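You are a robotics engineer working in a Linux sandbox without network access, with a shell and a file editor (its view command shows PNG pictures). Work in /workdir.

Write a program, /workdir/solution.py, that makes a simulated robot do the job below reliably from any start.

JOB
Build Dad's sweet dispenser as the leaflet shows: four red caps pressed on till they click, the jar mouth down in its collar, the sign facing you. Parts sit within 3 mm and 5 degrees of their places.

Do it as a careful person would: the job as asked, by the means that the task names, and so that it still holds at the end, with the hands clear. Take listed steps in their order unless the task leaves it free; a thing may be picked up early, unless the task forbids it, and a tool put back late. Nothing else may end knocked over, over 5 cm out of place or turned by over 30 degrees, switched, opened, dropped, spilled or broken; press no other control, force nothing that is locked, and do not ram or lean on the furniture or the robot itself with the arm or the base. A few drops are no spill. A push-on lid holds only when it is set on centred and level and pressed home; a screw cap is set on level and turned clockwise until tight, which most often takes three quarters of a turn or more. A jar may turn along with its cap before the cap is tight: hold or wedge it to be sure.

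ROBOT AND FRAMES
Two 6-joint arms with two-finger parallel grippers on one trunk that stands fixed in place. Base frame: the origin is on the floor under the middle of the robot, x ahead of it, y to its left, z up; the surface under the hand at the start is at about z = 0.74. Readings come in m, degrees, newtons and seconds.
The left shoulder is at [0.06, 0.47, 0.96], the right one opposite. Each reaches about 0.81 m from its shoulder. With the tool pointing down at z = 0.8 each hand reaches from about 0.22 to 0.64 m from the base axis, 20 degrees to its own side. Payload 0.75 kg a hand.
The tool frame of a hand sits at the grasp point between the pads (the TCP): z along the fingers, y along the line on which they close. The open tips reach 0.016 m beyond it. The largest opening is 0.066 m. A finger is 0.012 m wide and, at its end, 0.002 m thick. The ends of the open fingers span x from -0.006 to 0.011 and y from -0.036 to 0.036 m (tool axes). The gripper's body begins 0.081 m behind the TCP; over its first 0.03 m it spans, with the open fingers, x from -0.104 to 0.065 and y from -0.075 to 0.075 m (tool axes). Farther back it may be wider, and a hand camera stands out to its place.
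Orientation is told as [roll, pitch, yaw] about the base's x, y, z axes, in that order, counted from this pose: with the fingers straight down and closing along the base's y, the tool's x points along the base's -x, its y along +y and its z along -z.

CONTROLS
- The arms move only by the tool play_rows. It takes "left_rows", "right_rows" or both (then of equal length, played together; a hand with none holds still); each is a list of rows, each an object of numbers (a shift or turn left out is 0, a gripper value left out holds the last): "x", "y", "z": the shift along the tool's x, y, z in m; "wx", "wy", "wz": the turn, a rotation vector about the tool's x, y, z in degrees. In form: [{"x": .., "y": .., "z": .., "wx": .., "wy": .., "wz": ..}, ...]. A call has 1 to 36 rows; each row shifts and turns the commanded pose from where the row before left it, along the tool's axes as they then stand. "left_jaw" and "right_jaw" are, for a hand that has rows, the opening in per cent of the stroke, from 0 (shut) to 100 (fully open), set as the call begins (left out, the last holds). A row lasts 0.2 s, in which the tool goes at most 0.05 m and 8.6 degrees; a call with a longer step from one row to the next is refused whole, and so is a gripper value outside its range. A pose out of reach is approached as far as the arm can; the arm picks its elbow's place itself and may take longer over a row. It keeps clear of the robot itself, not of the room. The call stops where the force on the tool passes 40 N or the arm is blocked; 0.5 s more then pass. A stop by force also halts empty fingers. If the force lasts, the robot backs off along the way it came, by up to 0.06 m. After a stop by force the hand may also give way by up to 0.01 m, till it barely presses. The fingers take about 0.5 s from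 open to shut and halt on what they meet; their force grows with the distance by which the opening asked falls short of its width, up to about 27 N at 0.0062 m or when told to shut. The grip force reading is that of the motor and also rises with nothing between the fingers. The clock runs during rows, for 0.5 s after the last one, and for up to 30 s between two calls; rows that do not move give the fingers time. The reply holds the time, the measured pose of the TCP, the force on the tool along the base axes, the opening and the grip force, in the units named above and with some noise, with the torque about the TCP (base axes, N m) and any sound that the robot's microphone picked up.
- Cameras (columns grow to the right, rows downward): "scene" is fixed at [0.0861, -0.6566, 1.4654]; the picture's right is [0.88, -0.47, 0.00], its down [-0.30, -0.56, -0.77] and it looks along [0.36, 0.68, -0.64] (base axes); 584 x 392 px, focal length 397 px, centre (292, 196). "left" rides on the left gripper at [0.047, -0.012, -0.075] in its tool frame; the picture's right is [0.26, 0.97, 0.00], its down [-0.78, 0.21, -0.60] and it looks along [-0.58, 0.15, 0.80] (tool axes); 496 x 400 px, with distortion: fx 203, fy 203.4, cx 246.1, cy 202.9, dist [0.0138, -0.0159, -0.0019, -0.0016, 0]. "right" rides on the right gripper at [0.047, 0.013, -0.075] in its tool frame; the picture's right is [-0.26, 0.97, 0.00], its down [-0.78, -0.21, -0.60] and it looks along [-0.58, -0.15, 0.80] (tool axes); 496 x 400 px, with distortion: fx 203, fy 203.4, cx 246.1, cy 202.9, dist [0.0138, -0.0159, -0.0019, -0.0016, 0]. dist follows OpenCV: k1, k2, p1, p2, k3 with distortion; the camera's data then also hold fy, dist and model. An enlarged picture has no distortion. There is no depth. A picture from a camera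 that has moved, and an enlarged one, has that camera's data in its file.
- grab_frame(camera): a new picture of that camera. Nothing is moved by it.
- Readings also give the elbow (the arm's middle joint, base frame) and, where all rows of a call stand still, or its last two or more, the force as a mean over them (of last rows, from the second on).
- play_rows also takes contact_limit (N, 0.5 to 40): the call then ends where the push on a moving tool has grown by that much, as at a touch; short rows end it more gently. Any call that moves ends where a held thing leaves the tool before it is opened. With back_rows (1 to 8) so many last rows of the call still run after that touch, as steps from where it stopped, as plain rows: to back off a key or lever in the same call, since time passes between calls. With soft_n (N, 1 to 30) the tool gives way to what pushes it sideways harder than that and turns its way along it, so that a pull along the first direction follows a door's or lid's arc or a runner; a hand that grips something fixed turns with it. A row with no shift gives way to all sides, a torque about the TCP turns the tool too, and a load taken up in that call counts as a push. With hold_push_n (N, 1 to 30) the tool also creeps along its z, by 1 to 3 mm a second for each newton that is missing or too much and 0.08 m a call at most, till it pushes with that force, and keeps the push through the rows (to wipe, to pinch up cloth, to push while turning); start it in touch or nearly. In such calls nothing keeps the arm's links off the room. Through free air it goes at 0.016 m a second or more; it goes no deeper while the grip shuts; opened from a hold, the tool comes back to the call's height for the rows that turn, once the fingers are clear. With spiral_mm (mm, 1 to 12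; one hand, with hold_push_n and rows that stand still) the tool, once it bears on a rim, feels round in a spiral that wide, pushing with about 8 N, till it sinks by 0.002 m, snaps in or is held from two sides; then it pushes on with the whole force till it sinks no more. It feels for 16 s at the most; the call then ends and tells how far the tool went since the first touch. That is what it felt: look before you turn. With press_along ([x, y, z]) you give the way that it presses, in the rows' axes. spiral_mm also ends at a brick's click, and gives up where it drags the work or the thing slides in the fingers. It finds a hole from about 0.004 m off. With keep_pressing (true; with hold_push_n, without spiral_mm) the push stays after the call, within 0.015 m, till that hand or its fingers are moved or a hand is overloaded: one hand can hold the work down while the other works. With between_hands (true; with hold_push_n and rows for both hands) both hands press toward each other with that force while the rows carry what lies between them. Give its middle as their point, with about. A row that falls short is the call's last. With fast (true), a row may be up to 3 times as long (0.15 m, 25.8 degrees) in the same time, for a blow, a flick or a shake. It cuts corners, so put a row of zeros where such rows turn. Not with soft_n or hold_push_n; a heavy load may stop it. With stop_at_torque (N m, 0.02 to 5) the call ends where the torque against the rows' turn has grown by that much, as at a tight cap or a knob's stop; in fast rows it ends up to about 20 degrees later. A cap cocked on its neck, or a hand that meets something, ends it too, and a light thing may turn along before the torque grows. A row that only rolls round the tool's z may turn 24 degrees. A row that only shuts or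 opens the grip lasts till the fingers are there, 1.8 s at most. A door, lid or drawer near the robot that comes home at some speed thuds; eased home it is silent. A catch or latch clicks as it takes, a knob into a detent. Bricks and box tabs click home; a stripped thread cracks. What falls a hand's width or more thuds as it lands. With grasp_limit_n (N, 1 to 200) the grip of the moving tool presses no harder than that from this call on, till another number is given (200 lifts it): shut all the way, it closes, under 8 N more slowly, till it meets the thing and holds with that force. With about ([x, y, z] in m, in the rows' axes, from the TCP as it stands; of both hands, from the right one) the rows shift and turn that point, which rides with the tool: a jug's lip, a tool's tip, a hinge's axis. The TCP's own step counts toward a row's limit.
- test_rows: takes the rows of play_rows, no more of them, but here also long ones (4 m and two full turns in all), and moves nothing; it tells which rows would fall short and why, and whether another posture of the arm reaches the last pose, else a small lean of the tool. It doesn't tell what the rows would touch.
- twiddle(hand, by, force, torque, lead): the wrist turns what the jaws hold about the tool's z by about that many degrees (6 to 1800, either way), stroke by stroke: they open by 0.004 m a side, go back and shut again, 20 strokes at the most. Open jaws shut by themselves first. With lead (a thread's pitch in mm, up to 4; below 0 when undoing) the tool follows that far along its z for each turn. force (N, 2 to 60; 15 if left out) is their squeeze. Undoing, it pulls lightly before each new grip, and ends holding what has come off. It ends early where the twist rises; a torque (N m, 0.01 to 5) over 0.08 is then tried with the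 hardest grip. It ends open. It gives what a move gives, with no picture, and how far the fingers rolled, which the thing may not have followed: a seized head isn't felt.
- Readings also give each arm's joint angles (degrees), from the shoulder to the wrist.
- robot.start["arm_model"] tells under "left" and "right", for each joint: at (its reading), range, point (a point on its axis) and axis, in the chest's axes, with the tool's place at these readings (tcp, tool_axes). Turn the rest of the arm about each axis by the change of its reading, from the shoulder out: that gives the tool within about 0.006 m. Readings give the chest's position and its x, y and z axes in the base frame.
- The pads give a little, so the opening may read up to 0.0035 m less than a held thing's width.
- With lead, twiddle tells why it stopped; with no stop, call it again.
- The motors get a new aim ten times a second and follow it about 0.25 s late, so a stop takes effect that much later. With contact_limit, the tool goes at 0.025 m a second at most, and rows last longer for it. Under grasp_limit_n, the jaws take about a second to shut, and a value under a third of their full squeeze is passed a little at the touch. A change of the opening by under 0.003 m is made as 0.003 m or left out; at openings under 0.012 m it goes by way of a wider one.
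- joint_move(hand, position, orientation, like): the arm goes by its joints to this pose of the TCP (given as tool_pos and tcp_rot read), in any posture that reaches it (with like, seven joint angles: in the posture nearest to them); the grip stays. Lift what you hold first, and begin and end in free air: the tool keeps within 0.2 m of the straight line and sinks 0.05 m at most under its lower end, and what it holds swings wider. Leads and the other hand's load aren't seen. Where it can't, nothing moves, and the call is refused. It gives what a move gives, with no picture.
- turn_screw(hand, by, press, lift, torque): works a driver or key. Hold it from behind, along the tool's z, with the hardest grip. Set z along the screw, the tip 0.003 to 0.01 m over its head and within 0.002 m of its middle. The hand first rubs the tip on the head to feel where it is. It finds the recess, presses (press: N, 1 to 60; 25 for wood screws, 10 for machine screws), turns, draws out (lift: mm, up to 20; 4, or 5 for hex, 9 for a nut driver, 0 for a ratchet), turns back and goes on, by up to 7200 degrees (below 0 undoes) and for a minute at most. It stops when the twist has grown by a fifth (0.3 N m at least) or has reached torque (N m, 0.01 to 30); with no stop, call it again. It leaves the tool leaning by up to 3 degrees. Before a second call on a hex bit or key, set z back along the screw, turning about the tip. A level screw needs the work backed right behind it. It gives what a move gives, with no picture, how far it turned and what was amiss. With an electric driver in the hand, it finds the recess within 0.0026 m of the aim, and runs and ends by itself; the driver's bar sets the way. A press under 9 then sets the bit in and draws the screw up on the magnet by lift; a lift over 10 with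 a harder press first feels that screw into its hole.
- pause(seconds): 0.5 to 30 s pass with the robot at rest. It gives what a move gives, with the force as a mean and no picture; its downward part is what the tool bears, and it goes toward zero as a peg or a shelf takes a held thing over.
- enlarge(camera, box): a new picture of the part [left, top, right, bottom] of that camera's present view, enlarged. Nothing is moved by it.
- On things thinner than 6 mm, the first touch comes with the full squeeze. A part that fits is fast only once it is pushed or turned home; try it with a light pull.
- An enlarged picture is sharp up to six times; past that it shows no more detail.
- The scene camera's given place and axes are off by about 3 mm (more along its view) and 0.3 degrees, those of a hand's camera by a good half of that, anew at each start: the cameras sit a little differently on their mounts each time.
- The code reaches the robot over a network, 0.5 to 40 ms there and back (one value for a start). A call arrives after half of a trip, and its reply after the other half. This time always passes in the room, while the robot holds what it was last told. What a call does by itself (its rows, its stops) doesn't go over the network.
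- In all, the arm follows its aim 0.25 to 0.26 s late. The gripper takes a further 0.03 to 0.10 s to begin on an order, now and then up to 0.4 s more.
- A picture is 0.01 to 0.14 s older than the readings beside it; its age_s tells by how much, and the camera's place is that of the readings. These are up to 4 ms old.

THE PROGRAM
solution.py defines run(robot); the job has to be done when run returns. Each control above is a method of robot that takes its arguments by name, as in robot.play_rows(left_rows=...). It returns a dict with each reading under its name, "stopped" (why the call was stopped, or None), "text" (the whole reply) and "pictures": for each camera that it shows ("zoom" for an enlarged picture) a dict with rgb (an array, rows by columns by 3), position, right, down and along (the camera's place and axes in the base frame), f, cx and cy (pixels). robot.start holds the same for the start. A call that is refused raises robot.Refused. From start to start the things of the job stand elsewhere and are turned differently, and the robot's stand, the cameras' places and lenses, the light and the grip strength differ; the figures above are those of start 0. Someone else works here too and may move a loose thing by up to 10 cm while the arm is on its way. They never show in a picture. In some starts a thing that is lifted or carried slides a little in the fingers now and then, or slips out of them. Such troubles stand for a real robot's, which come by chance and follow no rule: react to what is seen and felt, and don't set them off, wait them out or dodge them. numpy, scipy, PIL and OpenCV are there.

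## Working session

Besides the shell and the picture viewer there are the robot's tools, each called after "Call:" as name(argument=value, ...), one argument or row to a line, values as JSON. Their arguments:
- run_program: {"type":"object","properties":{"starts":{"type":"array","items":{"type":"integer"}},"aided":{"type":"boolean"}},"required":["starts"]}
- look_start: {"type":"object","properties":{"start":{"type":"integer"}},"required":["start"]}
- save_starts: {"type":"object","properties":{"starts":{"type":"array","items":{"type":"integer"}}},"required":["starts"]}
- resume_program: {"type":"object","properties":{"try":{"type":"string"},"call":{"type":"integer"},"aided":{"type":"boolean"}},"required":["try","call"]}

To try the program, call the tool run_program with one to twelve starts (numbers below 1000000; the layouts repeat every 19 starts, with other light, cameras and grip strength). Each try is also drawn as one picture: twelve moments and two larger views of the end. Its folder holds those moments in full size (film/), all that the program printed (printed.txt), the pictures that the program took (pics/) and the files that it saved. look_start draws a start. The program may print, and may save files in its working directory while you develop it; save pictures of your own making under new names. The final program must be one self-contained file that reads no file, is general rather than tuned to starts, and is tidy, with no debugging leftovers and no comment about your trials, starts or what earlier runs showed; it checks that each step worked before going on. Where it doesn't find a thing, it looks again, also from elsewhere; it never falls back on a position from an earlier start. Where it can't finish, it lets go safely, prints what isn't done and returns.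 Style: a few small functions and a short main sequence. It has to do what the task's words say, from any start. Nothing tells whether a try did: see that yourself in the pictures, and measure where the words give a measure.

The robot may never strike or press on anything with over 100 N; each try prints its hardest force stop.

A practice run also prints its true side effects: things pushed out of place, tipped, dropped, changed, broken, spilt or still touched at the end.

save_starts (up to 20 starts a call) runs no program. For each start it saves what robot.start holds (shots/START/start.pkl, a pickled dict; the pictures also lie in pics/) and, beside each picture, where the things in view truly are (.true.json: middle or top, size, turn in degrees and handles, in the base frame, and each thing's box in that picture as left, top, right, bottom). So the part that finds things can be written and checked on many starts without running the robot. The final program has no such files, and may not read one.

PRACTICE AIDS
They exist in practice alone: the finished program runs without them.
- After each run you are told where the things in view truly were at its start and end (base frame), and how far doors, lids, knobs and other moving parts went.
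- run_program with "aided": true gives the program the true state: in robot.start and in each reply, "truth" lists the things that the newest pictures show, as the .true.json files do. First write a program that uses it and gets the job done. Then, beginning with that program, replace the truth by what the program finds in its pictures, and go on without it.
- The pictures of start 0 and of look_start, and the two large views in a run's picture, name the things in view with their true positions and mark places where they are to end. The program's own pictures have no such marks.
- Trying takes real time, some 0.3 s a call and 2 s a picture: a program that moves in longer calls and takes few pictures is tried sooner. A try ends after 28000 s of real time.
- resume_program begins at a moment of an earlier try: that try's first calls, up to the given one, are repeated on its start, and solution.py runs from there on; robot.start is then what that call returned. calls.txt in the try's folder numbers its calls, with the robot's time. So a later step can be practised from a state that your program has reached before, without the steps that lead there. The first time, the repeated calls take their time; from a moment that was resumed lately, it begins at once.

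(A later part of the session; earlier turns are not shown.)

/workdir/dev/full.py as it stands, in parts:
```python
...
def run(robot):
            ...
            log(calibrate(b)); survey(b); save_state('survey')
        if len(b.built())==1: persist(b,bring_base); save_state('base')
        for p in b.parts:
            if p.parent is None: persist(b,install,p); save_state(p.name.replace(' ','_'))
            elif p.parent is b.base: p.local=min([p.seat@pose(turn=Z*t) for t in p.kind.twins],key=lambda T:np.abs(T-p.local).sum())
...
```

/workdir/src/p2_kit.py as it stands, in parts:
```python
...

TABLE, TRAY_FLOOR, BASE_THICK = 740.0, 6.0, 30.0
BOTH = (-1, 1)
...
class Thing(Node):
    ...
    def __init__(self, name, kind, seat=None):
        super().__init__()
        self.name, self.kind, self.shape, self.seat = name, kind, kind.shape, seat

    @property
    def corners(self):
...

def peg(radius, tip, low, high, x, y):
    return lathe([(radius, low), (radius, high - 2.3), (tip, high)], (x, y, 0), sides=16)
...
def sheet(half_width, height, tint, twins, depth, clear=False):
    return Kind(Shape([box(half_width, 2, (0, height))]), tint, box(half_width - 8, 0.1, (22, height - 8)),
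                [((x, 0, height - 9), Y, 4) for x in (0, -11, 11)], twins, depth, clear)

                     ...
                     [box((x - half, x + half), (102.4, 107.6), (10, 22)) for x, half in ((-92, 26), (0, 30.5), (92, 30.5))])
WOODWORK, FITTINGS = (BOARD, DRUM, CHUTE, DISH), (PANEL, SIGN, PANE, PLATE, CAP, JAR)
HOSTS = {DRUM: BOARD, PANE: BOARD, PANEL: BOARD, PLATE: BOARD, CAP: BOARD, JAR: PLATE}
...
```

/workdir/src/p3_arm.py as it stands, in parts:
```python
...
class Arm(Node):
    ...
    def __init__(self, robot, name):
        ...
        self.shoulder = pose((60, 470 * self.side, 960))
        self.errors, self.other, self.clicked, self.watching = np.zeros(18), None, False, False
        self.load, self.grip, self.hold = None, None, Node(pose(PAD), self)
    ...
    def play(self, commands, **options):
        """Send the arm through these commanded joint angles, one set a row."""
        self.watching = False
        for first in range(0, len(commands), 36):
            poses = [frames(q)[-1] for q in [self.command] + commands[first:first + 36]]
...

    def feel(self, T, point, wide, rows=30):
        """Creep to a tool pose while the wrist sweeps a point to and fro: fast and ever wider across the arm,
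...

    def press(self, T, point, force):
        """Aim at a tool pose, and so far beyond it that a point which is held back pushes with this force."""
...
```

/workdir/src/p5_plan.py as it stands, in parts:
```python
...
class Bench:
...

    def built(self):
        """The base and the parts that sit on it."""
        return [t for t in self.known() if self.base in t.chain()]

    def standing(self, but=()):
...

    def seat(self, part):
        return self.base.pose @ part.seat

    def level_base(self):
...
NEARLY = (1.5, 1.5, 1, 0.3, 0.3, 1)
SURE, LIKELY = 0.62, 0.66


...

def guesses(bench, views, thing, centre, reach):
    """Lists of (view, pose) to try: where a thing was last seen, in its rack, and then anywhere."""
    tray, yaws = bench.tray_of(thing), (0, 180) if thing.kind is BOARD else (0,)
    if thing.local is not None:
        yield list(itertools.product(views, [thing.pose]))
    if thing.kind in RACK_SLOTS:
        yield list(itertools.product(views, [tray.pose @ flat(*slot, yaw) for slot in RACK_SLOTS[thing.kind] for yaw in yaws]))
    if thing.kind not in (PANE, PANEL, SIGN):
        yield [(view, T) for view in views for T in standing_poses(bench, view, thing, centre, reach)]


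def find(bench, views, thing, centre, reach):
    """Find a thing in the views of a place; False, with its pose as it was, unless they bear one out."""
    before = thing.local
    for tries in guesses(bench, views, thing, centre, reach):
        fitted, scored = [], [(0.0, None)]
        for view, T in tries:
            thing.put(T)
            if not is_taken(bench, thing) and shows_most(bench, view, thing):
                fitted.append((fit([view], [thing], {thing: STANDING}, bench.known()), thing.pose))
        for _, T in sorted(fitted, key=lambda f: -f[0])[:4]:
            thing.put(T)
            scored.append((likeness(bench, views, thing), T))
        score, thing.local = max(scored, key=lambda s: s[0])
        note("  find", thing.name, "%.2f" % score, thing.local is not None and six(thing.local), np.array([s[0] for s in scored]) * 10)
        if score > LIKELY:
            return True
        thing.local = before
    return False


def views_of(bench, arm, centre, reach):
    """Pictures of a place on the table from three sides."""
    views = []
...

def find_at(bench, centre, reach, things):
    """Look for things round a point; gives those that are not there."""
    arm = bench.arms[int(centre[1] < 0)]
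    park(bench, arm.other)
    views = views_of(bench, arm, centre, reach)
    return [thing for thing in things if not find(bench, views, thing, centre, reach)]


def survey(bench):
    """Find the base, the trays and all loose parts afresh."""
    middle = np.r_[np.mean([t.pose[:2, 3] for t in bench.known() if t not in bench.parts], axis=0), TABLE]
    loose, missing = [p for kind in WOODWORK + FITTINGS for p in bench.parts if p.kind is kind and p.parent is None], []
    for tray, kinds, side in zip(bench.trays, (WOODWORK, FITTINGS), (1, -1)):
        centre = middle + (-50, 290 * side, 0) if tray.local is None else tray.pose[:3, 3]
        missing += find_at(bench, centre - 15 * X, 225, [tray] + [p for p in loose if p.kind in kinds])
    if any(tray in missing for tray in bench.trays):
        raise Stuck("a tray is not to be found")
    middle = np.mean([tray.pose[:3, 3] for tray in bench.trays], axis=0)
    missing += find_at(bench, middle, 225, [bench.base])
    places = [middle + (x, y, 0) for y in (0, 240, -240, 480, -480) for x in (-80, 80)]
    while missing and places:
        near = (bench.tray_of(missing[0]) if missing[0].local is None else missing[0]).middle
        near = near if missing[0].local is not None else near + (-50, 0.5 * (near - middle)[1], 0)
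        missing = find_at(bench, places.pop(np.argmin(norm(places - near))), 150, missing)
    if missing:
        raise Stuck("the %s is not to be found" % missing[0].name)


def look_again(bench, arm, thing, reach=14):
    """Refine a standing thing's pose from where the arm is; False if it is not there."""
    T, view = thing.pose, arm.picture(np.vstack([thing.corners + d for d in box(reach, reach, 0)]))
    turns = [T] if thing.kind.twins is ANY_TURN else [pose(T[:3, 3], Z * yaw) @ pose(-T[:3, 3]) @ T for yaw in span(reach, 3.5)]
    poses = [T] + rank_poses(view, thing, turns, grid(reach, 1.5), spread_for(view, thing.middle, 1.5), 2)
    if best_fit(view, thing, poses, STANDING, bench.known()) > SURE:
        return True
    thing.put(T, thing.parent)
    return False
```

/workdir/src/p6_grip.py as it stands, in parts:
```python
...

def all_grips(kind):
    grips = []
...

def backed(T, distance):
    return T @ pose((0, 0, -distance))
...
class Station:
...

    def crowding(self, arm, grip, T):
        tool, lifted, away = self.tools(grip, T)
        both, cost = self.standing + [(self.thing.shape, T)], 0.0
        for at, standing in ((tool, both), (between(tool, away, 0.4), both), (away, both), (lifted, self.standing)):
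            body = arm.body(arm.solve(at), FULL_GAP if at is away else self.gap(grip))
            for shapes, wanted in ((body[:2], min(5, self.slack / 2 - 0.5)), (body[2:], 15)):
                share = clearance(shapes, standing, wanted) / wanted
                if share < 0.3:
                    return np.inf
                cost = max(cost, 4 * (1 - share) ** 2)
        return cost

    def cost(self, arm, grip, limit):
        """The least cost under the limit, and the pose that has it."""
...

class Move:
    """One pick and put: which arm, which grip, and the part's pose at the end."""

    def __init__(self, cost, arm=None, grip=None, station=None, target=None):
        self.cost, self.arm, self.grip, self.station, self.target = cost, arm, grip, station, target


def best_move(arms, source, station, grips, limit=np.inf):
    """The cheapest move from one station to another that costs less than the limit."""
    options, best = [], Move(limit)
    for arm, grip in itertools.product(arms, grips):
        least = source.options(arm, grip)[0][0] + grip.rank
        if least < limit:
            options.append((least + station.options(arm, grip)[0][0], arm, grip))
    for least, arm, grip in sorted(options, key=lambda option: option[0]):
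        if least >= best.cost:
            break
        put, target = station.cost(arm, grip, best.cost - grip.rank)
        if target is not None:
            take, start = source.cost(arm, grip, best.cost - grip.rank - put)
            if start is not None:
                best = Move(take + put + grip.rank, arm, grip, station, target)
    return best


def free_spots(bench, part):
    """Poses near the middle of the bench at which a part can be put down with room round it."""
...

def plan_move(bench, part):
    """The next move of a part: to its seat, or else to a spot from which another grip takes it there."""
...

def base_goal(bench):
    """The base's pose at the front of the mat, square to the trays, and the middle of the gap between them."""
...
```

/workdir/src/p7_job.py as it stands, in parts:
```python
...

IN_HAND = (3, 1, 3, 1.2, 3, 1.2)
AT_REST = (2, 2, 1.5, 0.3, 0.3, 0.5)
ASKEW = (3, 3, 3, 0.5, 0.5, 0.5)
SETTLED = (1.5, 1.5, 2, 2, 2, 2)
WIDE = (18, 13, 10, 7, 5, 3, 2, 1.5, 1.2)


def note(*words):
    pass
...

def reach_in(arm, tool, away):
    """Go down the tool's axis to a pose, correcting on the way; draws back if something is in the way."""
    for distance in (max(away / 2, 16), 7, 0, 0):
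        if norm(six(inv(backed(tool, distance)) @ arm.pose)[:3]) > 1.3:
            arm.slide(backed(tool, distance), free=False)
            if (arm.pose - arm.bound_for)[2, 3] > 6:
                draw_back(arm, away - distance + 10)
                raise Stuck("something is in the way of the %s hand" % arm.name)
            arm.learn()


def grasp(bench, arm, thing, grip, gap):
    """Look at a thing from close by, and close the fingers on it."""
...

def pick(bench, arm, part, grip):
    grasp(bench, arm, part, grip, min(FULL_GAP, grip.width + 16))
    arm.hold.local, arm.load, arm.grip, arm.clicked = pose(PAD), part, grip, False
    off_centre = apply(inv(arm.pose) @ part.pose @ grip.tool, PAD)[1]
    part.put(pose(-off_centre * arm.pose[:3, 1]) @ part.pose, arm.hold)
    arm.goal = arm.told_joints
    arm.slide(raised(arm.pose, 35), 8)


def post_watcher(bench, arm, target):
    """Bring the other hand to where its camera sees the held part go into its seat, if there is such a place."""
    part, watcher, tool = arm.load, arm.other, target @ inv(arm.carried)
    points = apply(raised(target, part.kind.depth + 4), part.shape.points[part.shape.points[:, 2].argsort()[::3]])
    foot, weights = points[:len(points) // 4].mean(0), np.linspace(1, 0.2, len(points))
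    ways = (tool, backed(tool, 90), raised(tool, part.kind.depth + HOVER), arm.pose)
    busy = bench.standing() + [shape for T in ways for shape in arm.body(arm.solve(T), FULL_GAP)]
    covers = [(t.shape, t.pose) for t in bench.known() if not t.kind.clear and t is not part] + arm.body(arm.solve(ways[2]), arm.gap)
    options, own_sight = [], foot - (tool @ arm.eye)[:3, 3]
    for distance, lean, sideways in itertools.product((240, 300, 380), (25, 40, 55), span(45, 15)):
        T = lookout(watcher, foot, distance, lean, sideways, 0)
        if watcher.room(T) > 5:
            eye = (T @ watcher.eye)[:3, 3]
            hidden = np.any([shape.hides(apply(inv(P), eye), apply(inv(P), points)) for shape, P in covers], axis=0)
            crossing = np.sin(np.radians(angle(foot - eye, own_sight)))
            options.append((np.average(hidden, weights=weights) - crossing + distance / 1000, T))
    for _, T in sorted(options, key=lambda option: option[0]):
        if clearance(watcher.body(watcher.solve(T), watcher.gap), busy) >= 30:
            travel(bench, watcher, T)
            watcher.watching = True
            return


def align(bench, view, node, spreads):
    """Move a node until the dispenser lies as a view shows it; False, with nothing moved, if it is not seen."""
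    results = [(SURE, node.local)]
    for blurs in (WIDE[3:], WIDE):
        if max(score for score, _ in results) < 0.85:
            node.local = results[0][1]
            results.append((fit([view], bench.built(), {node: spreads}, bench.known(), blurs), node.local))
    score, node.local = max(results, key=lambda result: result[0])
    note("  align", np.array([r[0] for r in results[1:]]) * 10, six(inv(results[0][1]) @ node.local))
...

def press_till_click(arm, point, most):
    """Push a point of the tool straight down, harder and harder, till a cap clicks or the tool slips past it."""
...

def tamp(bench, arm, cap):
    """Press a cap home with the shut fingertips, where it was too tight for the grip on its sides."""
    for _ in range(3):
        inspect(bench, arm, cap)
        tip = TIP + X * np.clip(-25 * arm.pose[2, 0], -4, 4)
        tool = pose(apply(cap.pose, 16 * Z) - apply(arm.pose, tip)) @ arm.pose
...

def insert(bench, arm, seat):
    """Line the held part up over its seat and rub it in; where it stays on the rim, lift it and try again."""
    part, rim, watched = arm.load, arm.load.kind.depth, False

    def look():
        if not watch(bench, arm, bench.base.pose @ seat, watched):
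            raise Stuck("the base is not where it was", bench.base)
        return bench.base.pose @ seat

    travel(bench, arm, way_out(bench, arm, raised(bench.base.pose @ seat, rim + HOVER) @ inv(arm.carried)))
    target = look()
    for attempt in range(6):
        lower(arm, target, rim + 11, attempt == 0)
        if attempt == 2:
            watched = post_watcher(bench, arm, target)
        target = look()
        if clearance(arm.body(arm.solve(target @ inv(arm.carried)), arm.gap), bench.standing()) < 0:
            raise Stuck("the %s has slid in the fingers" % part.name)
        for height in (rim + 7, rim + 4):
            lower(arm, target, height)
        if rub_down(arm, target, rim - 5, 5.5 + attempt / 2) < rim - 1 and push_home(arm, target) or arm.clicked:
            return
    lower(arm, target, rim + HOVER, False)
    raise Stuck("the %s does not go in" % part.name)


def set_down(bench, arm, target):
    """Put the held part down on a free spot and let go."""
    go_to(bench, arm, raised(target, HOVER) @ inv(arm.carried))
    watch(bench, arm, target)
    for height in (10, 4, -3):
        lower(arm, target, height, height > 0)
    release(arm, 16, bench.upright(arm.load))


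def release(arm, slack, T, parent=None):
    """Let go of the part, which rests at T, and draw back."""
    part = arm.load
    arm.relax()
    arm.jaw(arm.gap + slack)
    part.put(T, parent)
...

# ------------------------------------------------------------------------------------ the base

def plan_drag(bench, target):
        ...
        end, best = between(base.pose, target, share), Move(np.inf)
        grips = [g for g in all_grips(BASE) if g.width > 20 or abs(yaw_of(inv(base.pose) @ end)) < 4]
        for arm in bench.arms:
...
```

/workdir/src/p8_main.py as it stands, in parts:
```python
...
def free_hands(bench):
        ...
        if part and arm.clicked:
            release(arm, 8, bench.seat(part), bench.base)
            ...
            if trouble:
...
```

View /tmp/m.png

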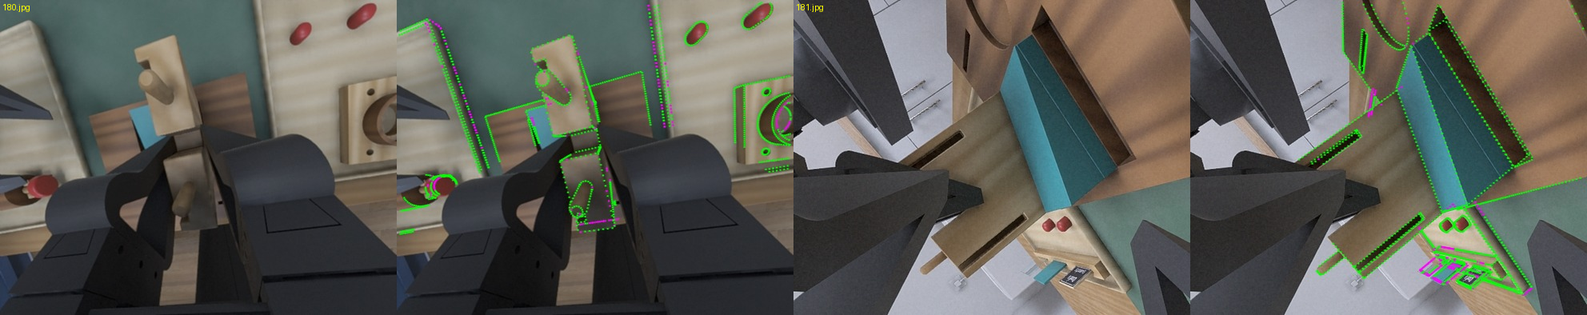

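```bash
cd /workdir; for d in runs/032*; do echo $d; grep -E "find (acrylic|sign|back)" $d/log.txt | awk '{printf "%s %s %s; ",$1,$3,($3=="sign"?$4:$5)}'; echo; done; for d in runs/032*; do grep " find " $d/log.txt | head -18 | sed -E 's/.*find ([a-z]+)[a-z0-9 ]* ([01]\.[0-9]+) .*/\1 \2/' | tr '\n' ' '; echo; done; grep "find acrylic" runs/032_start42/log.txt | head -3; cat dev/findtest.py | head -30
```

```text
runs/032_start38
#47 back 0.82; #47 sign 0.89; #47 acrylic 0.67; #217 back 0.00; #217 back 0.00; #217 sign 0.00; #217 sign 0.00; #217 acrylic 0.12; #217 acrylic 0.10; #236 back 0.00; #236 back 0.00; #236 sign 0.00; #236 sign 0.00; #236 acrylic 0.24; #236 acrylic 0.23; #250 back 0.22; #250 back 0.23; #250 sign 0.60; #250 sign 0.60; #250 acrylic 0.38; #250 acrylic 0.27; #256 back 0.00; #256 back 0.00; #256 sign 0.00; #256 sign 0.00; #256 acrylic 0.00; #256 acrylic 0.00; #262 back 0.00; #262 back 0.00; #262 sign 0.00; #262 sign 0.00; #262 acrylic 0.00; #262 acrylic 0.00; #268 back 0.00; #268 back 0.00; #268 sign 0.00; #268 sign 0.00; #268 acrylic 0.00; #268 acrylic 0.00; #275 back 0.00; #275 back 0.00; #275 sign 0.57; #275 sign 0.57; #275 acrylic 0.00; #275 acrylic 0.00; #281 back 0.00; #281 back 0.00; #281 sign 0.00; #281 sign 0.00; #281 acrylic 0.00; #281 acrylic 0.00; #287 back 0.00; #287 back 0.00; #287 sign 0.00; #287 sign 0.00; #287 acrylic 0.00; #287 acrylic 0.00; #293 back 0.00; #293 back 0.00; #293 sign 0.00; #293 sign 0.00; #293 acrylic 0.00; #293 acrylic 0.00; #299 back 0.00; #299 back 0.00; #299 sign 0.00; #299 sign 0.00; #299 acrylic 0.00; #299 acrylic 0.00; #305 back 0.00; #305 back 0.00; #305 sign 0.00; #305 sign 0.00; #305 acrylic 0.00; #305 acrylic 0.00; #324 back 0.00; #324 back 0.00; #324 sign 0.00; #324 sign 0.00; #324 acrylic 0.36; #324 acrylic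 0.32; 
runs/032_start40
#51 back 0.92; #51 sign 0.93; #51 acrylic 0.84; #338 sign 0.90; #357 sign 0.92; #376 sign 0.92; 
runs/032_start42
#47 back 0.88; #47 sign 0.88; #47 acrylic 0.66; #59 acrylic 0.00; #65 acrylic 0.62; #71 acrylic 0.00; #77 acrylic 0.45; #83 acrylic 0.00; #89 acrylic 0.00; #96 acrylic 0.00; #102 acrylic 0.00; #108 acrylic 0.00; #114 acrylic 0.00; 
runs/032_start47
#49 back 0.94; #49 sign 0.92; #49 acrylic 0.81; #304 back 0.94; #304 sign 0.92; #304 acrylic 0.65; #304 acrylic 0.80; #353 back 0.57; #353 back 0.56; #353 sign 0.54; #353 sign 0.54; #365 back 0.87; #365 sign 0.60; #365 sign 0.60; #371 sign 0.59; #371 sign 0.59; #377 sign 0.00; #377 sign 0.00; #383 sign 0.00; #383 sign 0.00; #389 sign 0.00; #389 sign 0.00; #395 sign 0.00; #395 sign 0.00; #402 sign 0.00; #402 sign 0.00; #408 sign 0.00; #408 sign 0.00; #414 sign 0.00; #414 sign 0.00; #420 sign 0.00; #420 sign 0.00; #439 back 0.59; #439 back 0.59; #439 sign 0.55; #439 sign 0.55; #451 back 0.87; #451 sign 0.60; #451 sign 0.60; #457 sign 0.59; #457 sign 0.60; #463 sign 0.00; #463 sign 0.00; #469 sign 0.00; #469 sign 0.00; #475 sign 0.00; #475 sign 0.00; #481 sign 0.00; #481 sign 0.00; #488 sign 0.00; #488 sign 0.00; #494 sign 0.00; #494 sign 0.00; #500 sign 0.00; #500 sign 0.00; #506 sign 0.00; #506 sign 0.00; 
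runs/032_start48
#47 back 0.95; #47 sign 0.89; #47 acrylic 0.75; #390 sign 0.60; #390 sign 0.60; #409 sign 0.55; #409 sign 0.55; #428 sign 0.23; #428 sign 0.22; 
runs/032_start52
#47 back 0.94; #47 sign 0.93; #47 acrylic 0.82; #278 back 0.94; #278 sign 0.94; #278 acrylic 0.00; #278 acrylic 0.58; #290 acrylic 0.00; #290 acrylic 0.00; #296 acrylic 0.00; #296 acrylic 0.00; #303 acrylic 0.00; #303 acrylic 0.00; #310 acrylic 0.00; #310 acrylic 0.00; #317 acrylic 0.00; #317 acrylic 0.00; #324 acrylic 0.00; #324 acrylic 0.31; #331 acrylic 0.00; #331 acrylic 0.00; #337 acrylic 0.00; #337 acrylic 0.00; #344 acrylic 0.00; #344 acrylic 0.00; #350 acrylic 0.00; #350 acrylic 0.47; #370 back 0.92; #370 sign 0.94; #370 acrylic 0.00; #370 acrylic 0.60; #382 acrylic 0.00; #382 acrylic 0.00; #388 acrylic 0.00; #388 acrylic 0.00; #395 acrylic 0.00; #395 acrylic 0.00; #402 acrylic 0.00; #402 acrylic 0.00; #409 acrylic 0.00; #409 acrylic 0.00; #416 acrylic 0.00; #416 acrylic 0.26; #423 acrylic 0.00; #423 acrylic 0.00; #429 acrylic 0.00; #429 acrylic 0.00; #436 acrylic 0.00; #436 acrylic 0.00; #442 acrylic 0.00; #442 acrylic 0.46; #462 back 0.93; #462 sign 0.93; #462 acrylic 0.00; #462 acrylic 0.60; #474 acrylic 0.00; #474 acrylic 0.00; #480 acrylic 0.00; #480 acrylic 0.00; #487 acrylic 0.00; #487 acrylic 0.00; #494 acrylic 0.00; #494 acrylic 0.00; #501 acrylic 0.00; #501 acrylic 0.00; #508 acrylic 0.00; #508 acrylic 0.27; #515 acrylic 0.00; #515 acrylic 0.00; #521 acrylic 0.00; #521 acrylic 0.00; #528 acrylic 0.00; #528 acrylic 0.00; #534 acrylic 0.00; #534 acrylic 0.46; 
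woodwork 0.87 right 0.92 left 0.91 drum 0.94 chute 0.97 dish 0.86 fittings 0.89 back 0.82 sign 0.89 acrylic 0.67 top 0.90 cap 0.87 cap 0.88 cap 0.86 cap 0.86 jar 0.93 base 0.97 woodwork 0.98 
woodwork 0.88 right 0.90 left 0.90 drum 0.95 chute 0.97 dish 0.88 fittings 0.91 back 0.92 sign 0.93 acrylic 0.84 top 0.92 cap 0.86 cap 0.86 cap 0.87 cap 0.86 jar 0.90 base 0.98 base 0.33 
woodwork 0.87 right 0.92 left 0.90 drum 0.80 chute 0.97 dish 0.89 fittings 0.93 back 0.88 sign 0.88 acrylic 0.66 top 0.88 cap 0.86 cap 0.86 cap 0.86 cap 0.85 jar 0.85 base 0.95 acrylic 0.00 
woodwork 0.85 right 0.87 left 0.87 drum 0.93 chute 0.97 dish 0.84 fittings 0.93 back 0.94 sign 0.92 acrylic 0.81 top 0.93 cap 0.86 cap 0.86 cap 0.87 cap 0.86 jar 0.92 base 0.98 woodwork 0.97 
woodwork 0.84 right 0.91 left 0.91 drum 0.94 chute 0.97 dish 0.91 fittings 0.93 back 0.95 sign 0.89 acrylic 0.75 top 0.94 cap 0.87 cap 0.86 cap 0.87 cap 0.86 jar 0.94 base 0.98 woodwork 0.98 
woodwork 0.87 right 0.90 left 0.89 drum 0.94 chute 0.95 dish 0.88 fittings 0.92 back 0.94 sign 0.93 acrylic 0.82 top 0.94 cap 0.87 cap 0.86 cap 0.87 cap 0.86 jar 0.92 base 0.97 woodwork 0.99 
#47   find acrylic pane 0.66 [ 477.1 -408.4  750.6    0.    -0.1  -91.7] [0.  6.6 6.3 6. ]
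#59   find acrylic pane 0.00 False [0.]
#65   find acrylic pane 0.62 [ 476.5 -413.3  750.3    0.    -0.1  -92.2] [0.  6.2 5.3]
from lv import *
from dry import Fake
np.set_printoptions(precision=1)
for run in sys.argv[1:]:
    V=[lv(f) for f in sorted(glob.glob(f'/workdir/runs/{run}/v/*.pkl'))[-9:]]
    b=Bench(Fake(1)); b.base.put(V[0].prior['base']); m=np.r_[b.base.pose[:2,3],TABLE]; t0=time.time()
    tr={}
    for v in V:
        for t in true_things(v.truth): tr[t.name,tuple(t.pose[:2,3].round(-1))]=t
    def nt(*a):
        th=[t for t in [b.base]+b.trays+b.parts if t.name==a[1]][0]
        d=min([norm(t.pose[:2,3]-a[3][:2]) for t in tr.values() if t.kind is th.kind]+[999]) if a[3] is not False else -1
        if d>=0: print('%s %s d%.0f;'%(a[1][:2]+a[1][-1],a[2],d),end=' ')
    core.note=nt
    missing=[]
    for k,(tray,kinds,y) in enumerate(zip(b.trays,(WOODWORK,FITTINGS),(290,-290))):
        print('\n  place',k,end=' ')
        missing+=[t for t in [tray]+[p for kd in kinds for p in b.parts if p.kind is kd] if not find(b,V[3*k+3:3*k+6],t,m+(-65,y,0),225)]
    print('\n',run,'missing',[t.name for t in missing],'%.0fs'%(time.time()-t0))
```

```bash
cd /workdir && python3 - <<'E'
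import sys,re; sys.path.insert(0,'dev')
from ed import sub
def cut(fn,a,b,new):
    s=open('src/'+fn).read(); i=s.index(a); j=s.index(b,i) if b else len(s); open('src/'+fn,'w').write(s[:i]+new+s[j:])
# ---------------- arm
cut('p3_arm.py','    def feel(self','    def press(self','''    def creep(self, point, step, sweeps, straight):
        """Shift a point on the tool a little (x, y, a drop, a turn about z) and sweep it about, one (x, y) a row.

        The wrist and the sinking shoulder do this, as the other joints stick when they turn back. The elbow
        joins in only to keep the tool straight on a long way down.
        """
        J, start = self.jacobian(point), self.command.copy()
        if not self.creeping:
            start[:3] = (self.told_joints + self.droop + 0.7 * self.slack * np.eye(6)[1])[:3]
        move = straight * np.linalg.solve(J, np.eye(6)[2] * step[2])
        move[[1, 3, 4, 5]] += np.linalg.solve(J[[0, 1, 2, 5]][:, [1, 3, 4, 5]], step - J[[0, 1, 2, 5]] @ move)
        path = np.linspace(start, start + move, len(sweeps))
        path[:, 3:] += sweeps @ np.linalg.inv(J[[0, 1, 5], 3:])[:, :2].T
        self.play(in_steps(self.command, start, 15) + list(path) + [start + move] * 2)
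        self.goal, self.creeping = np.where(SLACK > 0, self.told_joints, self.command - self.droop), True

''')
sub('p3_arm.py','self.errors, self.other, self.clicked, self.watching = np.zeros(18), None, False, False','self.errors, self.other = np.zeros(18), None\n        self.clicked = self.watching = self.creeping = False')
sub('p3_arm.py','        self.watching = False\n','        self.watching = self.creeping = False\n')
# ---------------- kit
sub('p2_kit.py','''[((x, 0, height - 9), Y, 4) for x in (0, -11, 11)]''','''[((x, 0, height - 13), Y, 4) for x in (0, -11, 11)]''')
sub('p2_kit.py','''        self.name, self.kind, self.shape, self.seat = name, kind, kind.shape, seat
''','''        self.name, self.kind, self.shape, self.seat = name, kind, kind.shape, seat
        self.grips_tried = []
''')
sub('p2_kit.py','''def peg(radius''','''class Seat(Node):
    """Where a part goes, on the base or a tray: how deep it goes in there, and the kind of thing that takes it."""

    def __init__(self, local, parent, depth, host):
        super().__init__(local, parent)
        self.depth, self.host = depth, host


def peg(radius''')
# ---------------- bench
sub('p5_plan.py','''    def built(self):
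        """The base and the parts that sit on it."""
        return [t for t in self.known() if self.base in t.chain()]
''','''    def riding(self, root):
        """The base or a tray, and the parts that sit in it."""
        return [t for t in self.known() if root in t.chain()]
''')
sub('p5_plan.py','''    def seat(self, part):
        return self.base.pose @ part.seat
''','''    def seats(self, part):
        """A part's place in the dispenser, in each turn that will do."""
        kind = part.kind
        return [Seat(part.seat @ pose(turn=Z * twin), self.base, kind.depth, HOSTS.get(kind, BASE)) for twin in kind.twins]

    def slots(self, part):
        """The places in a tray's rack that fit a part."""
        tray, yaws = self.tray_of(part), (0, 180) if part.kind is BOARD else (0,)
        return [Seat(flat(*slot, yaw), tray, RACK_DEPTH, tray.kind) for slot in RACK_SLOTS.get(part.kind, []) for yaw in yaws]
''')
sub('p2_kit.py','TABLE, TRAY_FLOOR, BASE_THICK = 740.0, 6.0, 30.0','TABLE, TRAY_FLOOR, BASE_THICK, RACK_DEPTH = 740.0, 6.0, 30.0, 12.0')
# ---------------- finding
cut('p5_plan.py','def guesses(','def views_of','''def guesses(bench, views, thing, centre, reach):
    """Lists of (view, pose) to try, each with the likeness it needs: in the rack, where last seen, and anywhere."""
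    if thing.kind in RACK_SLOTS:
        yield itertools.product(views, [slot.pose for slot in bench.slots(thing)]), LIKELY - 0.14 * thing.kind.clear
    if thing.local is not None:
        yield itertools.product(views, [thing.pose]), LIKELY
    if thing.kind not in SHEETS:
        yield [(view, T) for view in views for T in standing_poses(bench, view, thing, centre, reach)], LIKELY


def find(bench, views, thing, centre, reach):
    """Find a thing in the views of a place; False, with its pose as it was, unless they bear one out."""
    before = thing.local, thing.parent
    for tries, needed in guesses(bench, views, thing, centre, reach):
        fitted, scored = [], [(0.0, None)]
        for view, T in tries:
            thing.put(T)
            if not is_taken(bench, thing) and shows_most(bench, view, thing):
                fitted.append((fit([view], [thing], {thing: STANDING}, bench.known()), thing.pose))
        for _, T in sorted(fitted, key=lambda f: -f[0])[:4]:
            thing.put(T)
            scored.append((likeness(bench, views, thing), T))
        score, T = max(scored, key=lambda s: s[0])
        note("  find", thing.name, "%.2f" % score, T is not None and six(T), np.array([s[0] for s in scored]) * 10)
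        if score > needed:
            racked = [slot for slot in bench.slots(thing) if norm(six(inv(slot.pose) @ T)) < 7]
            thing.put(*((racked[0].pose, racked[0].parent) if racked else (T,)))
            return True
        thing.local, thing.parent = before
    return False


''')
sub('p2_kit.py','WOODWORK, FITTINGS = (BOARD, DRUM, CHUTE, DISH), (PANEL, SIGN, PANE, PLATE, CAP, JAR)','SHEETS = (PANEL, SIGN, PANE)\nWOODWORK, FITTINGS = (BOARD, DRUM, CHUTE, DISH), SHEETS + (PLATE, CAP, JAR)')
cut('p5_plan.py','def find_at(',None,'''def find_at(bench, centre, reach, things):
    """Look for things round a point; gives those that are not there."""
    arm = min(bench.arms, key=lambda arm: (arm.load is not None, -arm.side * centre[1]))
    park(bench, arm.other)
    views = views_of(bench, arm, np.r_[centre[:2], TABLE], reach)
    return [thing for thing in things if not find(bench, views, thing, np.r_[centre[:2], TABLE], reach)]


def search(bench, thing):
    """Look for a thing where it was last seen, and then all over the bench."""
    middle = np.mean([tray.pose[:3, 3] for tray in bench.trays], axis=0)
    near = (bench.tray_of(thing) if thing.local is None else thing).middle
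    places = [middle + (x, y, 0) for y in (0, 200, -200, 400, -400) for x in (-80, 80)]
    for place in [near] + sorted(places, key=lambda place: norm(place - near)):
        if not find_at(bench, place, 225 if thing is bench.base else 140, [thing]):
            return
    raise Stuck("the %s is not to be found" % thing.name, thing)


def survey(bench):
    """Find the trays, the loose parts on them and the base."""
    middle = np.r_[np.mean([t.pose[:2, 3] for t in bench.known() if t not in bench.parts], axis=0), TABLE]
    taken = bench.riding(bench.base) + [arm.load for arm in bench.arms]
    for tray, kinds, side in zip(bench.trays, (WOODWORK, FITTINGS), (1, -1)):
        parts = [part for kind in kinds for part in bench.parts if part.kind is kind and part not in taken]
        for shift in ((-15, 0, 0), (-60, -50 * side, 0), (-15, 60 * side, 0)):
            find_at(bench, (middle + (-50, 290 * side, 0) if tray.local is None else tray.middle) + shift, 225, [tray] + parts)
            parts = [part for part in parts if part.local is None]
            if tray.local is not None and not parts:
                break
        if tray.local is None:
            raise Stuck("the %s is not to be found" % tray.name)
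    find_at(bench, np.mean([tray.middle for tray in bench.trays], axis=0), 225, [bench.base])


def look_again(bench, arm, thing, reach=14):
    """Refine a standing thing's pose from where the arm is; False if it is not there."""
    T, view = thing.pose, arm.picture(np.vstack([thing.corners + d for d in box(reach, reach, 0)]))
    if thing.kind.clear and thing.parent in bench.trays:
        return align(bench, view, thing.parent, thing.parent, AT_REST)
    turns = [T] if thing.kind.twins is ANY_TURN else [pose(T[:3, 3], Z * yaw) @ pose(-T[:3, 3]) @ T for yaw in span(reach, 3.5)]
    poses = [T] + rank_poses(view, thing, turns, grid(reach, 1.5), spread_for(view, thing.middle, 1.5), 2)
    score = best_fit(view, thing, poses, STANDING, bench.known())
    note("  look", thing.name, score * 10, six(inv(T) @ thing.pose))
    if score < SURE:
        thing.put(T, thing.parent)
    return score >= SURE


def align(bench, view, root, node, spreads):
    """Move a node until a view shows the base or a tray, with what sits in it, in place; False if it is not seen."""
    results = [(SURE, node.local)]
    for blurs in (WIDE[3:], WIDE):
        if max(score for score, _ in results) < 0.85:
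            node.local = results[0][1]
            things = [t for t in bench.riding(root) if not t.kind.clear]
            results.append((fit([view], things, {node: spreads}, bench.known(), blurs), node.local))
    score, node.local = max(results, key=lambda result: result[0])
    note("  align", np.array([r[0] for r in results[1:]]) * 10, six(inv(results[0][1]) @ node.local))
    return score > SURE
''')
sub('p5_plan.py','''SURE, LIKELY = 0.62, 0.66
''','''AT_REST = (2, 2, 1.5, 0.3, 0.3, 0.5)
WIDE = (18, 13, 10, 7, 5, 3, 2, 1.5, 1.2)
SURE, LIKELY = 0.62, 0.66
''')
sub('p5_plan.py','''    if thing.kind in RACK_SLOTS:
        yield itertools''','''    if thing in bench.parts and bench.tray_of(thing).local is None:
        return
    if thing.kind in RACK_SLOTS:
        yield itertools''')
# ---------------- planning
cut('p6_grip.py','def all_grips','def backed','''def all_grips(thing):
    """The grips on a thing that leave room for the palm; those that were tried before rank lower."""
    grips = []
    for rank, (point, axis, width) in enumerate(thing.kind.grips):
        for closing, lean in itertools.product((np.array(axis), -np.array(axis)), range(-50, 51, 10)):
            T = pose(point)
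            T[:3, :3] = np.c_[np.cross(closing, -Z), closing, -Z]
            tool = T @ pose(turn=Y * lean) @ pose(-PAD)
            room = clearance([(PALM, raised(tool, 1000))], [(thing.shape, pose(Z * 1000))], 15) / 15
            tried = sum(norm(six(inv(tool) @ other)) < 16 for other in thing.grips_tried)
            if room > 0.3:
                grips.append(Grip(tool, width, (len(thing.kind.grips) < 9) * 0.2 * rank + 4 * (1 - room) ** 2 + 2 * tried))
    return grips


''')
cut('p6_grip.py','    def crowding(','    def cost(','''    def crowding(self, arm, grip, T):
        tool, lifted, away = self.tools(grip, T)
        both, cost = self.standing + [(self.thing.shape, T)], 0.0
        for at, near in ((tool, both), (between(tool, away, 0.4), both), (away, both), (lifted, self.standing)):
            body = arm.body(arm.solve(at), FULL_GAP if at is away else self.gap(grip))
            for shapes, standing, wanted in ((body[:2], near, min(5, self.slack / 2 - 0.5)), (body[2:], self.standing, 15)):
                share = clearance(shapes, standing, wanted) / wanted
                if share < 0.3:
                    return np.inf
                cost = max(cost, 4 * (1 - share) ** 2)
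        return cost

''')
cut('p6_grip.py','class Move:','def free_spots','''class Move:
    """One pick and put: which arm, which grip, and the part's pose at the end, which may be that of a seat."""

    def __init__(self, cost, arm=None, grip=None, target=None):
        self.cost, self.arm, self.grip, self.target, self.seat = cost, arm, grip, target, None


def best_move(arms, source, station, grips, limit=np.inf):
    """The cheapest move from one station (none for a part in hand) to another that costs less than the limit."""
    options, best = [], Move(limit)
    for arm, grip in itertools.product(arms, grips):
        least = grip.rank + (source.options(arm, grip)[0][0] if source else 0)
        if least < limit:
            options.append((least + station.options(arm, grip)[0][0], arm, grip))
    for least, arm, grip in sorted(options, key=lambda option: option[0]):
        if least >= best.cost:
            break
        put, target = station.cost(arm, grip, best.cost - grip.rank)
        if target is not None:
            take, start = source.cost(arm, grip, best.cost - grip.rank - put) if source else (0, target)
            if start is not None:
                best = Move(take + put + grip.rank, arm, grip, target)
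    return best


''')
cut('p6_grip.py','def plan_move','def base_goal','''def plan_move(bench, part, regrip=False):
    """The next move of a part: to its seat, or else to a spot or a slot from which another grip takes it there."""
    holders, grips, seats = [arm for arm in bench.arms if arm.load is part], all_grips(part), bench.seats(part)
    arms, firsts = holders or bench.arms, [Grip(inv(arm.carried), arm.grip.width, 0) for arm in holders] or grips
    source = None if holders else Station(bench, part, [part.pose], 35, 16)
    places = Station(bench, part, [seat.pose for seat in seats], part.kind.depth + HOVER, 8, 85)
    best = best_move(arms, source, places, firsts)
    best.cost += 100 * (regrip and bool(holders))
    if best.cost > 12:
        seats += bench.slots(part)
        slots = [slot.pose for slot in bench.slots(part) if all(norm(t.pose[:3, 3] - slot.pose[:3, 3]) > 9 for t in bench.riding(slot.parent))]
        for spot in slots if part.kind in SHEETS else itertools.islice(free_spots(bench, part), 24):
            station = Station(bench, part, [spot], HOVER + RACK_DEPTH, 16)
            first = best_move(arms, source, station, firsts, best.cost - 4)
            second = best_move(bench.arms, station, places, grips, best.cost - 4 - first.cost) if first.arm else first
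            if second.arm:
                best, best.cost = first, first.cost + second.cost + 4
    if best.arm is None:
        raise Stuck("no grip takes the %s to its place" % part.name)
    best.seat = next((seat for seat in seats if np.allclose(seat.pose, best.target)), None)
    return best


''')
# ---------------- job
cut('p7_job.py','IN_HAND = ','def note','''IN_HAND = (3, 1, 3, 1.0, 3, 1.0)
ASKEW = (3, 3, 3, 0.5, 0.5, 0.5)
SETTLED = (1.5, 1.5, 2, 2, 2, 2)
HOME = 2.5


''')
cut('p7_job.py','def reach_in','def grasp','''def reach_in(arm, tool, away):
    """Go down the tool's axis to a pose, correcting on the way; draws back if something is in the way."""
    for distance, allowed in ((max(away / 2, 16), 12), (7, 11), (0, 9), (0, 7), (0, 4.5)):
        if norm(six(inv(backed(tool, distance)) @ arm.pose)[:3]) > (1.3 if allowed > 5 else 3):
            arm.slide(backed(tool, distance), free=False)
            if (arm.pose - arm.bound_for)[2, 3] > allowed:
                draw_back(arm, away - distance + 10)
                raise Stuck("something is in the way of the %s hand" % arm.name)
            arm.learn()


''')
cut('p7_job.py','def pick(','def press_till_click','''def pick(bench, arm, part, grip):
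    """Take a part and lift it out of where it stands."""
    part.grips_tried.append(grip.tool)
    grasp(bench, arm, part, grip, min(FULL_GAP, grip.width + 16))
    arm.hold.local, arm.load, arm.grip, arm.clicked = pose(PAD), part, grip, False
    off_centre = apply(inv(arm.pose) @ part.pose @ grip.tool, PAD)[1]
    part.put(pose(-off_centre * arm.pose[:3, 1]) @ part.pose, arm.hold)
    arm.goal = arm.told_joints
    arm.slide(raised(arm.pose, 35), 8)


def post_watcher(bench, arm, seat):
    """Bring the other hand to where its camera sees the held part go into a seat, if there is such a place."""
    part, watcher, tool = arm.load, arm.other, seat.pose @ inv(arm.carried)
    points = apply(raised(seat.pose, seat.depth + 4), part.shape.points[part.shape.points[:, 2].argsort()[::3]])
    foot, weights = points[:len(points) // 4].mean(0), np.linspace(1, 0.2, len(points))
    ways = (tool, backed(tool, 90), raised(tool, seat.depth + HOVER), arm.pose)
    busy = bench.standing() + [shape for T in ways for shape in arm.body(arm.solve(T), FULL_GAP)]
    covers = [(t.shape, t.pose) for t in bench.known() if not t.kind.clear and t is not part] + arm.body(arm.solve(ways[2]), arm.gap)
    options, own_sight = [], foot - (tool @ arm.eye)[:3, 3]
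    for distance, lean, sideways in itertools.product((240, 300, 380), (25, 40, 55), span(45, 15)):
        T = lookout(watcher, foot, distance, lean, sideways, 0)
        if watcher.room(T) > 5:
            eye = (T @ watcher.eye)[:3, 3]
            hidden = np.any([shape.hides(apply(inv(P), eye), apply(inv(P), points)) for shape, P in covers], axis=0)
            crossing = np.sin(np.radians(angle(foot - eye, own_sight)))
            options.append((np.average(hidden, weights=weights) - crossing + distance / 1000, T))
    for _, T in sorted(options, key=lambda option: option[0]):
        if clearance(watcher.body(watcher.solve(T), watcher.gap), busy) >= 30:
            travel(bench, watcher, T)
            watcher.watching = True
            return


def look_at_seat(bench, arm, part, seat):
    """Pictures of a part and its seat from this hand and from its watcher, aligned with what bears the seat."""
    around = apply(seat.pose, part.shape.corners + 15 * np.sign(part.shape.corners) * [1, 1, 0])
    own, *others = [hand.picture(np.vstack([part.corners, around]), 1.25) for hand in (arm, arm.other) if hand is arm or hand.watching]
    seen = align(bench, own, seat.parent, seat.parent, AT_REST)
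    others = [view for view in others if align(bench, view, seat.parent, view, ASKEW)]
    if not seen and not others:
        raise Stuck("the %s is not where it was" % seat.parent.name, seat.parent)
    return [own] + others


def find_in_hand(bench, arm, views):
    """Fit the held part; where it has slid or turned between the pads, search for it there."""
    part, before = arm.load, arm.hold.local
    results = [(fit(views, [part], {arm.hold: IN_HAND}, bench.known()), arm.hold.local)]
    if results[0][0] < 0.8:
        turns = [arm.pose @ before @ pose(turn=Y * turn) @ part.local for turn in span(24, 3)]
        shifts = grid(13, 1.3)[:, [0, 2, 1]] @ arm.pose[:3, :3].T
        for T in [T for view in views for T in rank_poses(view, part, turns, shifts, spread_for(view, part.middle, 1.3), 3)]:
            arm.hold.put(T @ inv(part.local), arm)
            results.append((fit(views, [part], {arm.hold: IN_HAND}, bench.known()) - 0.04, arm.hold.local))
    score, arm.hold.local = max(results, key=lambda result: result[0])
    note("  in hand", np.array([r[0] for r in results]) * 10, six(inv(before) @ arm.hold.local))
    if score < 0.35:
        arm.hold.local = before
        raise Stuck("the %s is not seen in the hand" % part.name)


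def fit_to_host(bench, views, part, seat, loose):
    """Fit a part together with the things that make its seat."""
    hosts = [t for t in bench.riding(seat.parent) if t.kind is seat.host]
    loose = {**loose, seat.parent: NEARLY, **{view: NEARLY[:5] + (0.3,) for view in views[1:]}}
    return fit(views, [part] + hosts, loose, bench.known())


def rise(part, seat):
    """How far the highest corner of a part is over its place in a seat."""
    return (part.corners - apply(seat.pose, part.shape.corners))[:, 2].max()


def watch(bench, arm, seat):
    """Refine the poses of the held part and of its seat from pictures; gives the part's rise."""
    part, before = arm.load, arm.hold.local
    views = look_at_seat(bench, arm, part, seat)
    find_in_hand(bench, arm, views)
    score = fit_to_host(bench, views, part, seat, {arm.hold: IN_HAND})
    note(" watch", len(views), score * 10, six(inv(before) @ arm.hold.local), "at", six(inv(seat.pose) @ part.pose), "rise", rise(part, seat))
    return rise(part, seat)


def lower(arm, target, height, free=True):
    """Bring the held part to a height over a pose."""
    arm.slide(raised(target, height) @ inv(arm.carried), 8, free)
    note("  lower %.1f" % height, six(inv(target) @ arm.load.pose))


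def sweeps(arm, wide):
    """A pattern of shifts, one a row: fast along the line on which the fingers close, and slowly across it."""
    rows = int(6 * np.ceil(1.4 * wide)) or 2
    k, closing = np.arange(1, rows + 1), unit(arm.pose[:2, 1])
    return wide * (np.outer(np.sin(k * np.pi / 3), closing) + np.outer(0.7 * np.sin(2 * np.pi * k / rows), closing[::-1] * [-1, 1]))


def let_down(arm, target, rim, end, widest=3.0):
    """Let the held part down to a height over a pose, keeping it in line, and most slowly at the rim of its seat.

    Where it stalls it is pressed lightly and swept about, ever wider, till it sinks or that is given up.
    """
    part, aimed = arm.load, np.inf
    for _ in range(30):
        off = six(inv(target) @ part.pose)
        height, entered = off[2], off[2] < rim - 3
        aimed = height if height > rim + 1.5 and aimed > rim else min(aimed, height)
        note("  creep %.1f" % aimed, off)
        if height < end or arm.clicked or height - aimed > (7 if entered and height > HOME else 4):
            return
        drop = max(0.8, (aimed - rim - 1) / 2, min(rim - height - 1, (aimed - end) / 2, 8) if height - aimed < 2.5 else 0)
        wide = min(height - aimed + 0.5, widest) if height - aimed > 0.7 and height > HOME else 0
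        step = -(0.6 if height < rim + 2 else 0.9) * np.r_[(part.pose - target)[:2, 3], 0, off[5]] - [0, 0, drop, 0]
        arm.creep(apply(part.pose, Z * part.shape.corners[:, 2].min()), step, sweeps(arm, wide), entered)
        aimed -= drop


''')
cut('p7_job.py','def insert(','# ------------------------------------------------------------------------------------ the base','''def insert(bench, arm, seat):
    """Line the held part up over a seat and let it in; where it stays on the rim, lift it and try again."""
    part, rim = arm.load, seat.depth
    travel(bench, arm, way_out(bench, arm, raised(seat.pose, rim + HOVER) @ inv(arm.carried)))
    post_watcher(bench, arm, seat)
    watch(bench, arm, seat)
    for attempt in range(6):
        lower(arm, seat.pose, rim + 12, attempt == 0)
        watch(bench, arm, seat)
        tool = seat.pose @ inv(arm.carried)
        if arm.room(tool) < 0 or clearance(arm.body(arm.solve(tool), arm.gap), bench.standing()) < 0:
            break
        let_down(arm, seat.pose, rim, max(rim - 3.5, 1), 2.5 + attempt / 2)
        if arm.clicked or watch(bench, arm, seat) < max(rim - 1, HOME):
            let_down(arm, seat.pose, rim, 1)
            if arm.clicked or watch(bench, arm, seat) < HOME:
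                return
        arm.relax()
        arm.slide(raised(arm.pose, max(rim + 3 - rise(part, seat), 4)), 8, False)
    lower(arm, seat.pose, rim + HOVER, False)
    raise Stuck("the %s does not go in" % part.name)


def set_down(bench, arm, target):
    """Put the held part down on a free spot and let go."""
    part = arm.load
    go_to(bench, arm, raised(target, HOVER) @ inv(arm.carried))
    find_in_hand(bench, arm, [arm.picture(part.corners, 1.4)])
    lower(arm, target, 12)
    let_down(arm, target, 0, -4, 0)
    release(arm, 16, bench.upright(part))


def release(arm, slack, T, parent=None):
    """Let go of the part, which rests at T, and draw back."""
    part = arm.load
    arm.relax()
    arm.jaw(arm.gap + slack)
    part.put(T, parent)
    arm.load, arm.goal = None, arm.told_joints
    draw_back(arm, stand_off(part, T, arm.pose))
    arm.jaw(FULL_GAP)


def inspect(bench, arm, part, seat):
    """Look whether a part that was let go of sits right down in its seat; if not, it counts as loose again."""
    part.put(seat.pose)
    views, results = look_at_seat(bench, arm, part, seat), []
    for height in np.arange(0, seat.depth + 6, 3.0):
        part.put(raised(seat.pose, height))
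        results.append((fit(views, [part], {part: SETTLED}, bench.known()) - 0.08 * (height > 0), part.pose))
        if results[0][0] > 0.8:
            break
    score, T = max(results, key=lambda result: result[0])
    off = six(inv(seat.pose) @ T)
    note("inspect", part.name, np.array([r[0] for r in results]) * 10, off)
    part.put(T)
    if score < 0.5 - 0.15 * part.kind.clear:
        raise Stuck("the %s is not in its place" % part.name, part)
    if norm(off[:3]) > 3.5 or norm(off[3:5]) > 5:
        raise Stuck("the %s does not sit right" % part.name)
    part.put(seat.pose, seat.parent)


def install(bench, part):
    """Take a part to its seat, by way of another spot if it needs another grip there."""
    for moves in range(4):
        bench.level_base()
        if part.local is None:
            search(bench, part)
        move = plan_move(bench, part, moves == 0)
        arm, seat = move.arm, move.seat
        note("plan", part.name, move.arm.name, bool(seat and seat.parent is bench.base), "%.1f" % move.cost, six(move.grip.tool))
        if arm.load is None:
            pick(bench, arm, part, move.grip)
        if seat is None:
            set_down(bench, arm, move.target)
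            continue
        insert(bench, arm, seat)
        if part.kind is CAP:
            press_till_click(arm, arm.carried[:3, 3], 17)
        release(arm, 8, seat.pose, seat.parent)
        if not arm.clicked:
            (tamp if part.kind is CAP else inspect)(bench, arm, part, seat)
        if seat.parent is bench.base:
            return
    raise Stuck("no grip takes the %s to its place" % part.name)


''')
sub('p7_job.py','def tamp(bench, arm, cap):','def tamp(bench, arm, cap, seat):')
sub('p7_job.py','        inspect(bench, arm, cap)\n','        inspect(bench, arm, cap, seat)\n')
sub('p7_job.py','all_grips(BASE)','all_grips(base)')
sub('p8_main.py','release(arm, 8, bench.seat(part), bench.base)','release(arm, 8, bench.seats(part)[0].pose, bench.base)')
sub('p8_main.py','''                lost = free_hands(bench) + [t for t in [trouble.thing] if t]
                if attempt > 2 or any(find_at(bench, t.middle, 130, [t]) for t in lost):
                    survey(bench)
''','''                lost = free_hands(bench) + [t for t in [trouble.thing] if t]
                if attempt == 3:
                    survey(bench)
                for thing in lost:
                    search(bench, thing)
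''')
sub('dev/full.py','len(b.built())==1','len(b.riding(b.base))==1')
sub('dev/full.py','if p.parent is None: persist','if p.parent is not b.base: persist')
E
grep -n "built()\|\.final\|bench.seat(" src/*.py dev/full.py dev/harness.py; python3 build.py
```

```text
1726 lines
```

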